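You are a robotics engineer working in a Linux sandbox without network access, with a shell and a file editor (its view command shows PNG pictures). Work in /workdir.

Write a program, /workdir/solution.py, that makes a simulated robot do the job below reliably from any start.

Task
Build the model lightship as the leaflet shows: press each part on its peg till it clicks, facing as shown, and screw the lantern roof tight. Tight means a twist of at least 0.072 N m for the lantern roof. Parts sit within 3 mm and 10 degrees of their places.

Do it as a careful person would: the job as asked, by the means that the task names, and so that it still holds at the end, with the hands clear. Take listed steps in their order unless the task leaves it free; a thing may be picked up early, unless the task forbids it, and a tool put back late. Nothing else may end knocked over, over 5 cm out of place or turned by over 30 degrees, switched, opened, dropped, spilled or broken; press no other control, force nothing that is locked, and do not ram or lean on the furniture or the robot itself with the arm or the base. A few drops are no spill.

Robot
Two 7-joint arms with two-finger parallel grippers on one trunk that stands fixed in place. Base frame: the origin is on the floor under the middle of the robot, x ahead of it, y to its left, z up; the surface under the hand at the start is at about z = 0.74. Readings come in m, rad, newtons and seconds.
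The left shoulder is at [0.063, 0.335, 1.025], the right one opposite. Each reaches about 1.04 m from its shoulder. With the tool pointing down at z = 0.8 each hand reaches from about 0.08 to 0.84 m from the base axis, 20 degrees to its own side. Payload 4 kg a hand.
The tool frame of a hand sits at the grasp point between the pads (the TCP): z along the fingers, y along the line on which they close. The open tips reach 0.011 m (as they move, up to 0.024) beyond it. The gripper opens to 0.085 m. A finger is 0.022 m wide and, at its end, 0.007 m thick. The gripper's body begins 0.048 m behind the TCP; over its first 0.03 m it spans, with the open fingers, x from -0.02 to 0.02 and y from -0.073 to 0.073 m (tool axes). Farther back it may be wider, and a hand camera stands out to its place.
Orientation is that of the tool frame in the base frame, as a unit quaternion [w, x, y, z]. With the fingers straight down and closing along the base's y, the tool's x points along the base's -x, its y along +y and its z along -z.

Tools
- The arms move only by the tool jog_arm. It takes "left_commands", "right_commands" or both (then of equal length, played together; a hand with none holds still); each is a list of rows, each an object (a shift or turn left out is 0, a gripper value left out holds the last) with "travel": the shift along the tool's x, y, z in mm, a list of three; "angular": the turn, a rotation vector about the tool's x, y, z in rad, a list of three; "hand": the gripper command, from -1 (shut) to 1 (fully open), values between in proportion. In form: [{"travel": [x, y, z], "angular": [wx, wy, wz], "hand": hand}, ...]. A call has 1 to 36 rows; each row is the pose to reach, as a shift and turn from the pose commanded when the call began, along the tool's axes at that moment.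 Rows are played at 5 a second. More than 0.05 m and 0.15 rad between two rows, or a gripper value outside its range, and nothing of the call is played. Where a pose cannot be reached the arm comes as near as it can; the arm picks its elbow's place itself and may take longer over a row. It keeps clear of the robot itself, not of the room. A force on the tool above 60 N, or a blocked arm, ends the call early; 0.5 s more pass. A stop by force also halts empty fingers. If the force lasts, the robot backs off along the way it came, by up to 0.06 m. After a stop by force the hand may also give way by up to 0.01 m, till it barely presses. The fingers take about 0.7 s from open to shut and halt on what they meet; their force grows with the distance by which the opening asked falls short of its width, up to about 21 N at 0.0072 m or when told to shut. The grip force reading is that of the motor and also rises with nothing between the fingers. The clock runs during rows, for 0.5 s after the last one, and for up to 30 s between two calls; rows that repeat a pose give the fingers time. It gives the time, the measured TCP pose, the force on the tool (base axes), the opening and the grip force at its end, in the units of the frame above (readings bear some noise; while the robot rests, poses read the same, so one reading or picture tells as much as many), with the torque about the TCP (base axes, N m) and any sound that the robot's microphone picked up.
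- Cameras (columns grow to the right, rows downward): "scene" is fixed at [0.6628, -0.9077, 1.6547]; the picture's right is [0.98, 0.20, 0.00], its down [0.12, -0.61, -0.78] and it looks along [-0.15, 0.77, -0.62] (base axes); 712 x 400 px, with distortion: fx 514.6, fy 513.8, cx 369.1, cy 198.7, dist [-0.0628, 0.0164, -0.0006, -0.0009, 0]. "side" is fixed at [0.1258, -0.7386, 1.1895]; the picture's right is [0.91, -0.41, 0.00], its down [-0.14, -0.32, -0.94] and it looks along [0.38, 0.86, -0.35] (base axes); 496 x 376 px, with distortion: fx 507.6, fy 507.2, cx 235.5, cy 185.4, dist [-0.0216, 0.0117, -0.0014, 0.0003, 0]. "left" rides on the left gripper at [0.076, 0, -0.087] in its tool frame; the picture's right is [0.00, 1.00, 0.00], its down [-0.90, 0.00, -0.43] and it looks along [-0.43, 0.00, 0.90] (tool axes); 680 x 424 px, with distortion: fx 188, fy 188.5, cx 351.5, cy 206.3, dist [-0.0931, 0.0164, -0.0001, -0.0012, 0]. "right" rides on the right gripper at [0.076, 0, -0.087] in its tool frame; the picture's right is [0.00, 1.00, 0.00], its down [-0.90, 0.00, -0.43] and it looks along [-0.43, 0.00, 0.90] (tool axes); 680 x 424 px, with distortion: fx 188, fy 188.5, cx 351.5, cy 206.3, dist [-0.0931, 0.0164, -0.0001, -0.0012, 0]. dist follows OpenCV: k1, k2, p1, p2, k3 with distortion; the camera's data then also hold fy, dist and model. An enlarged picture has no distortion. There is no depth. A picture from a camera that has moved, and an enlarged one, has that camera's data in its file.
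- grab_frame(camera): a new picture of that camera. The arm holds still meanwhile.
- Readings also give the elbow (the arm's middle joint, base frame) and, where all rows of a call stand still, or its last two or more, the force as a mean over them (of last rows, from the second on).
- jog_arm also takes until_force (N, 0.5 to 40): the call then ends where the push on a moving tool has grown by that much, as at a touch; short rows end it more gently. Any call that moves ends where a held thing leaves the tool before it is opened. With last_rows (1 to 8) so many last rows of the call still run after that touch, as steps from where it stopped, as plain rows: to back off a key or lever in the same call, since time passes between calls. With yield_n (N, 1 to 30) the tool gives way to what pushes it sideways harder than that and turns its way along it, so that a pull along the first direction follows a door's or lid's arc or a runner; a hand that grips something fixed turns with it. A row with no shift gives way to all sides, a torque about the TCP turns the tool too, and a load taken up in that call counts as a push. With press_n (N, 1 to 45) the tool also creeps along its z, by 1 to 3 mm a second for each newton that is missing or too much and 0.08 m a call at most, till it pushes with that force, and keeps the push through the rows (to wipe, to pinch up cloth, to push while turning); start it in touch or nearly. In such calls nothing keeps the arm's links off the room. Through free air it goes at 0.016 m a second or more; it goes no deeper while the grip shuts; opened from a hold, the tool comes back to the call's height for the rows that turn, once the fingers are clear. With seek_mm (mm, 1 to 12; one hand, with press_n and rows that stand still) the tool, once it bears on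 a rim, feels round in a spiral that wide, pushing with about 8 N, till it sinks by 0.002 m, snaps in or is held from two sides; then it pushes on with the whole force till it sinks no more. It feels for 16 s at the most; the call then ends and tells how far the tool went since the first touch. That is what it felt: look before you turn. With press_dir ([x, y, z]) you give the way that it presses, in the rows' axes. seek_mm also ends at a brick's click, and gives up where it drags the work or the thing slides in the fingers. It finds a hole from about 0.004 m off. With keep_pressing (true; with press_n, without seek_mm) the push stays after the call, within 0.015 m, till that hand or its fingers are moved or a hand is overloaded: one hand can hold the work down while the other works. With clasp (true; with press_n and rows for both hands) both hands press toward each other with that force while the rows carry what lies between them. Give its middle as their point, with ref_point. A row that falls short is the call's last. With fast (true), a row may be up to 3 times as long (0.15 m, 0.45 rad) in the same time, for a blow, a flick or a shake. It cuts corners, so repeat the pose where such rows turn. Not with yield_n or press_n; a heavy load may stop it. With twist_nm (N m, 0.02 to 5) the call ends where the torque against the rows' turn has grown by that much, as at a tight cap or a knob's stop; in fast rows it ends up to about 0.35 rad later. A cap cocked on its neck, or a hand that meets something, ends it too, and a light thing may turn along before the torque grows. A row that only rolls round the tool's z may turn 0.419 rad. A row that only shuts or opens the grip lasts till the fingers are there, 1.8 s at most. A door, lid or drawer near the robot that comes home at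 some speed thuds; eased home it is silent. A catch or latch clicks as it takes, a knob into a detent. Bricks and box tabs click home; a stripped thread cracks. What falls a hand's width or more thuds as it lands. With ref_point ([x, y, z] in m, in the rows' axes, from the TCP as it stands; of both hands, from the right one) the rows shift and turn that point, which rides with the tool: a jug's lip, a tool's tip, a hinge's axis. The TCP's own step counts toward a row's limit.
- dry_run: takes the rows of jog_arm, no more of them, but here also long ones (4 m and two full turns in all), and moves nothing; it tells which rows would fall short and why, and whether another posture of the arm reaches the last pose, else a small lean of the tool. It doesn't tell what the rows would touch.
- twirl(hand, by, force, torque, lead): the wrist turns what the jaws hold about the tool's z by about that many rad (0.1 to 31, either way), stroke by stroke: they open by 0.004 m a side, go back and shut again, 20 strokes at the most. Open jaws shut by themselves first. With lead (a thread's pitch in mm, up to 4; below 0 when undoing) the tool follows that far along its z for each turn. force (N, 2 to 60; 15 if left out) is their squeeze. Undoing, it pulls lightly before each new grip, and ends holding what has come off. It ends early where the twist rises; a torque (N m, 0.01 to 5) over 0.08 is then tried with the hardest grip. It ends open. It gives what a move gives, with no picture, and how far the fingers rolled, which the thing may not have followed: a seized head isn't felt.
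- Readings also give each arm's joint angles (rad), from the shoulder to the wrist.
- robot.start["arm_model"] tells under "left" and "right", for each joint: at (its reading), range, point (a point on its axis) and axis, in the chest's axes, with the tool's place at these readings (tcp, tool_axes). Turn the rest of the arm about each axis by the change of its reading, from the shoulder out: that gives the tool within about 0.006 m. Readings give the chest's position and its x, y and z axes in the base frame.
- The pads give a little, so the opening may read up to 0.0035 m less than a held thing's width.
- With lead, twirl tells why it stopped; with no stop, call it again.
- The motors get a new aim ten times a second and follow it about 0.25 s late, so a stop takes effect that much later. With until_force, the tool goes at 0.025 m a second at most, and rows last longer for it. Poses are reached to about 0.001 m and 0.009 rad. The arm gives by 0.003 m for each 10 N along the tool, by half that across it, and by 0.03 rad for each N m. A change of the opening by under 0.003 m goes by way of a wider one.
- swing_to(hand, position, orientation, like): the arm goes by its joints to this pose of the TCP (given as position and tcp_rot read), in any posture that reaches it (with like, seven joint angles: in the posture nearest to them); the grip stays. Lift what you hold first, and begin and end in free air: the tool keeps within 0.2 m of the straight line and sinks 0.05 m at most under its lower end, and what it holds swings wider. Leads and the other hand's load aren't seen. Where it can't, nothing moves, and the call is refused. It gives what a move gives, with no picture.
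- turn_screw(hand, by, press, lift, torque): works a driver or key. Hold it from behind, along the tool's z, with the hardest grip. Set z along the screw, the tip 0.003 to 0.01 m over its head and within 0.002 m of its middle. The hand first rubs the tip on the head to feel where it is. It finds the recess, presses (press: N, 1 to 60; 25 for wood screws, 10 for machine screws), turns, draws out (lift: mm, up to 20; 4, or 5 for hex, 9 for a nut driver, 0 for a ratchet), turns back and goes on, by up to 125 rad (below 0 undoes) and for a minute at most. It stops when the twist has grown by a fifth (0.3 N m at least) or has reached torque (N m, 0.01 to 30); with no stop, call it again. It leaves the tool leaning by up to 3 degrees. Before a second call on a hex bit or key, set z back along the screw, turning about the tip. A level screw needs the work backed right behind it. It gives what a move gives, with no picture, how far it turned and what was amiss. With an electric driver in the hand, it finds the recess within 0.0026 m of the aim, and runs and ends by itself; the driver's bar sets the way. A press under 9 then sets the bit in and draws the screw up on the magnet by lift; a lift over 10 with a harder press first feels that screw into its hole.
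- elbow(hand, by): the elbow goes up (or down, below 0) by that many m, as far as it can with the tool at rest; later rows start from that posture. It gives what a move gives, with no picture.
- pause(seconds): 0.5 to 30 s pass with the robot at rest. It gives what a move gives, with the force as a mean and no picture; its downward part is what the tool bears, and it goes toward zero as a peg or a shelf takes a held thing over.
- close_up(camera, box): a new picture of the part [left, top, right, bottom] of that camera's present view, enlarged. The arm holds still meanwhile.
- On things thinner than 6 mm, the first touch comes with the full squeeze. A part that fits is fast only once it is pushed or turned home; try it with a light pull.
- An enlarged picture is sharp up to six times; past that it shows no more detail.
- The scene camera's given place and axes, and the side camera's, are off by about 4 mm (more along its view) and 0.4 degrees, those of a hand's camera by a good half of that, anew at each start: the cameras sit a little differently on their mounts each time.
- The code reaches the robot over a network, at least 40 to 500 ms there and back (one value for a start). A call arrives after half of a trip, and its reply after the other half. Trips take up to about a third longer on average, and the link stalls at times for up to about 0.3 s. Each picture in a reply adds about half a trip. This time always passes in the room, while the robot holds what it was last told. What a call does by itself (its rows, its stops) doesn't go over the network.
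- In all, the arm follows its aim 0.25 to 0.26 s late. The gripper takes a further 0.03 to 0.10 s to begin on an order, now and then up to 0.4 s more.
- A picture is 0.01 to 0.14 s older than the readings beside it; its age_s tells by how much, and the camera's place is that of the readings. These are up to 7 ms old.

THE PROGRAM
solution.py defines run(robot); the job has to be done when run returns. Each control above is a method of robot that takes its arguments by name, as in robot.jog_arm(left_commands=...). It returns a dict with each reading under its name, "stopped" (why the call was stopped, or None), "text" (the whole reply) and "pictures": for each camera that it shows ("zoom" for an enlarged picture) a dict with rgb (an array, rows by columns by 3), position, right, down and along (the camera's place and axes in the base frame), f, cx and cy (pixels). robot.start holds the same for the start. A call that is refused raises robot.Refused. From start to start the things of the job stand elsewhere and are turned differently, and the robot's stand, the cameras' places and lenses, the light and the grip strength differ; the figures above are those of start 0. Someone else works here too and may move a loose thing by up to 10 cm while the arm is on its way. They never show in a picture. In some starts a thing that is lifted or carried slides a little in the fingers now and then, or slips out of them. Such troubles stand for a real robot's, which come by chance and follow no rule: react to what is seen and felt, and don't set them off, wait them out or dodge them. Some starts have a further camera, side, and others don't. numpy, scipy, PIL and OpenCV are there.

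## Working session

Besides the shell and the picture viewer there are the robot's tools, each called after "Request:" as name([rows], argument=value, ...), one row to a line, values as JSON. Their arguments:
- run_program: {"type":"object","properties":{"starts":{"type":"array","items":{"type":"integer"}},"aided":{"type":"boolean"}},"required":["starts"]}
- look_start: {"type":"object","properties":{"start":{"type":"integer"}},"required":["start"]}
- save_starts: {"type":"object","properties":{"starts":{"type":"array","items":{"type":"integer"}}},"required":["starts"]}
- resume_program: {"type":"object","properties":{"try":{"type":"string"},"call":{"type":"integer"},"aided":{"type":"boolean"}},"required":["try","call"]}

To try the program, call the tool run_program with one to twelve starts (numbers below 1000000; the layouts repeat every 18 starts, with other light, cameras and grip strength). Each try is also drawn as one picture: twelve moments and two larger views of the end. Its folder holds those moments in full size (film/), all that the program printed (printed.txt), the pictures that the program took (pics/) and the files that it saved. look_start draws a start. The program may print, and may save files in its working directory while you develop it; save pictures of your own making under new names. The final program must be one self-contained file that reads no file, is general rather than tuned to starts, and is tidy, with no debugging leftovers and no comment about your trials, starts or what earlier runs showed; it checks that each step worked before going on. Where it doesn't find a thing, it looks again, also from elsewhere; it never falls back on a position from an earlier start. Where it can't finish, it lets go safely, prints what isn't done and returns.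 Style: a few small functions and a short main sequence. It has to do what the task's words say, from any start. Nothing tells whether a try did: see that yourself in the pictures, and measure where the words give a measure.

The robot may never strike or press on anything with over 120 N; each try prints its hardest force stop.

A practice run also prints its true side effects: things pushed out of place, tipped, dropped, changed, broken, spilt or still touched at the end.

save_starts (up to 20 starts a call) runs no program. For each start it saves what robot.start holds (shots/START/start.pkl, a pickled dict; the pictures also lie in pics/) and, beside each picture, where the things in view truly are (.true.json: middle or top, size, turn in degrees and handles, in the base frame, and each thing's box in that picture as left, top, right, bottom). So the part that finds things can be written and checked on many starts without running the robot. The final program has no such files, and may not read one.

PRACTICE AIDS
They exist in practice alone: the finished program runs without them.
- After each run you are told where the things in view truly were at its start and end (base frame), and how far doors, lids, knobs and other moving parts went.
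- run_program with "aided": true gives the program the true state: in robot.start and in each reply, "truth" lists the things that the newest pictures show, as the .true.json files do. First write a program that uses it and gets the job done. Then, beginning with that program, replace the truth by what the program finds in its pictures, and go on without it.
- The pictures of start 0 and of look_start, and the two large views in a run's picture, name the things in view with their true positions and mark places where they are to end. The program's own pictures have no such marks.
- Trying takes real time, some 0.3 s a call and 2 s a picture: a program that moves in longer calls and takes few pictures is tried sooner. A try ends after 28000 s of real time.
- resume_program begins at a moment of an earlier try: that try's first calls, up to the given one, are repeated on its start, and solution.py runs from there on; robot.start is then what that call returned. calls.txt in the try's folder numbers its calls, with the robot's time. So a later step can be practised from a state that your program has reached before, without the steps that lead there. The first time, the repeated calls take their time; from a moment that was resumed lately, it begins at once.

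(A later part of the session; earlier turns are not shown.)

View /workdir/v/end.png

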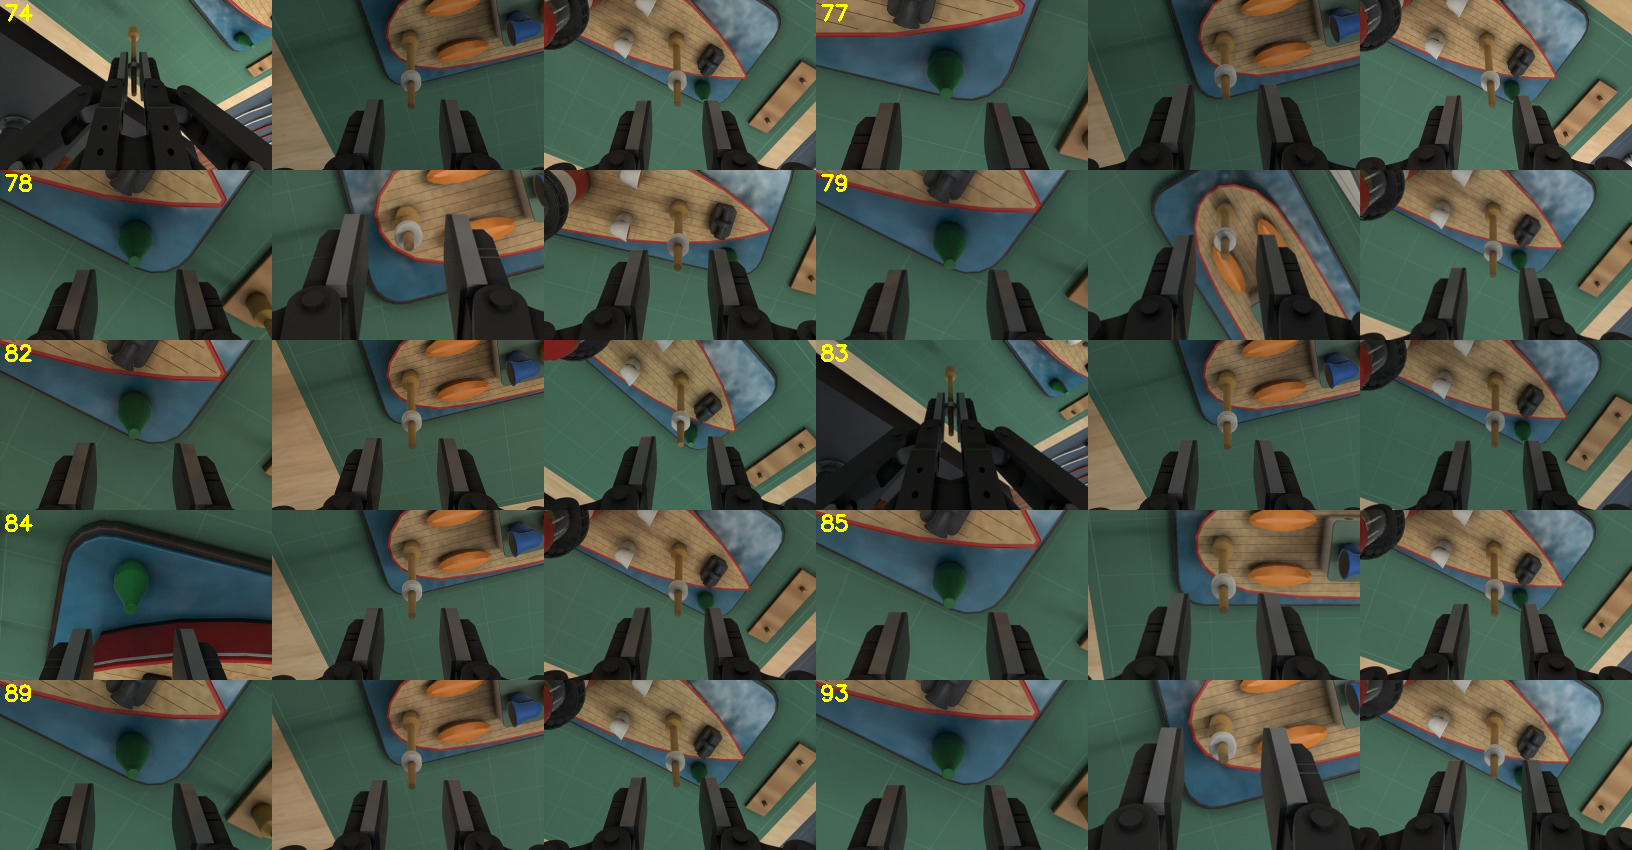

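View /workdir/v/miss.png

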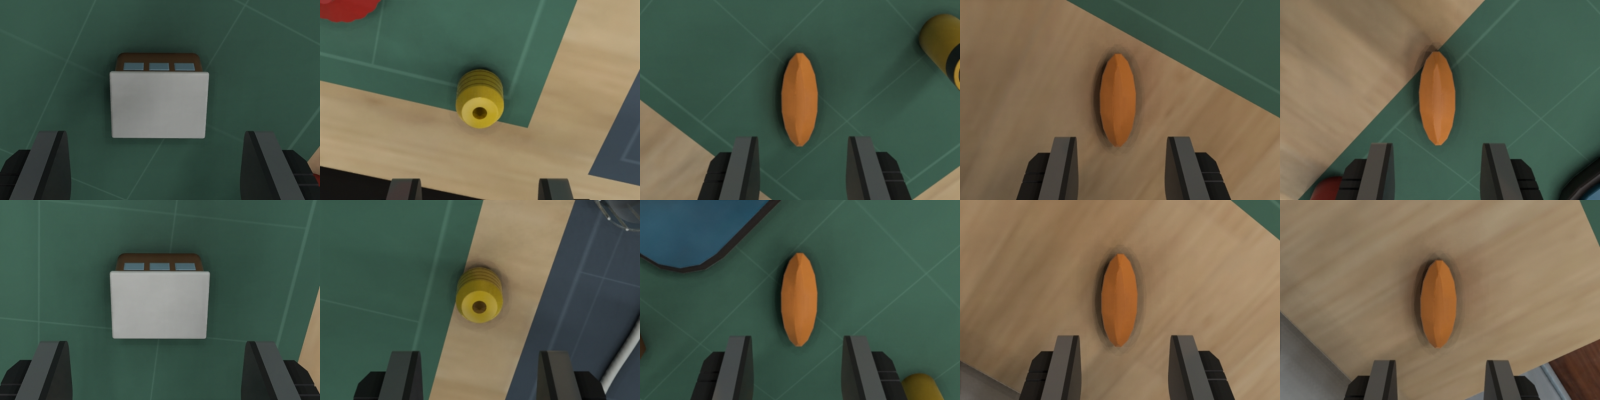

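```bash
cd /workdir && python - <<'E'
import glob,os,json,numpy as np
fs=sorted(glob.glob('runs/042_start93/pics/*_zoom.json'),key=lambda f:int(os.path.basename(f).split('_')[0]))
k=[os.path.basename(f) for f in fs].index('193_zoom.json')
for f in fs[k+17:k+23]:
    j=json.load(open(f)); p,a=np.array(j['position']),np.array(j['along']); d=a+np.array(j['right'])*(340-j['cx'])/j['f']+np.array(j['down'])*(212-j['cy'])/j['f']
    print(os.path.basename(f),(p+d*(.75-p[2])/d[2])[:2].round(3))
E
head -30 solution.py; grep -n -i -E "#D|trace\(|checkpoint|open\(|pickle|truth|imread|imwrite|\bstart [0-9]|earlier run|TODO" solution.py; grep -n "#" solution.py | grep -v -- "-----" | cut -c1-170; python -m py_compile solution.py && cmp solution.py runs/042_start93/solution.py && echo same
```

```text
249_zoom.json [0.471 0.408]
254_zoom.json [0.472 0.408]
263_zoom.json [0.713 0.098]
271_zoom.json [0.71  0.133]
278_zoom.json [0.591 0.273]
282_zoom.json [0.592 0.274]
"""Build the model lightship.

The hand cameras find the ship and its parts by fitting models of their shapes to enlarged pictures. Each part is
then taken, seen together with its peg, lowered by feel and pressed till it clicks; the lantern roof is screwed tight.
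After a mishap the table is looked over afresh, and a fallen part is stood up again.
"""
from contextlib import suppress
from dataclasses import dataclass, replace
from functools import cached_property, lru_cache, partial
from itertools import product
from operator import attrgetter, itemgetter

import cv2
import numpy as np
from scipy.spatial import ConvexHull, cKDTree
from scipy.spatial.transform import Rotation

MM = 0.001
TABLE = 0.74


# ---------------------------------------------------------------- poses

def pose(position=(0, 0, 0), turn=(0, 0, 0)):
    """A 4x4 pose from a position and a rotation vector or matrix."""
    T = np.eye(4)
    T[:3, :3] = turn if np.ndim(turn) == 2 else Rotation.from_rotvec(turn).as_matrix()
    T[:3, 3] = position
    return T

297:# The leaflet's steps: a part and where its foot ends in the hull's frame. All parts face the bow.
306:# The deckhouse and its parts are pressed from above: the fingers' opening, and the x and height of the spot.
391:# A colour is a line through some tints (log of red / green and of yellow / blue) and a range of log brightness.
675:TUCK = [0.2, 0, 0.4, 0, -0.3, 0, 0.2]  # a change of the joints that swivels the elbow to the right
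944:        for column, row, length, width, _ in boxes[~long]:  # the shaded far side of a box can pass for the mat
1400:    if part.kind.lean:  # a fallen part looks much alike in several poses, so the present one gets a head start
1480:# Where to try a part on its peg, in mm toward the camera and across: the camera judges the first less well.
1686:    scene.flops.append(move)  # until it has ended well
same
```

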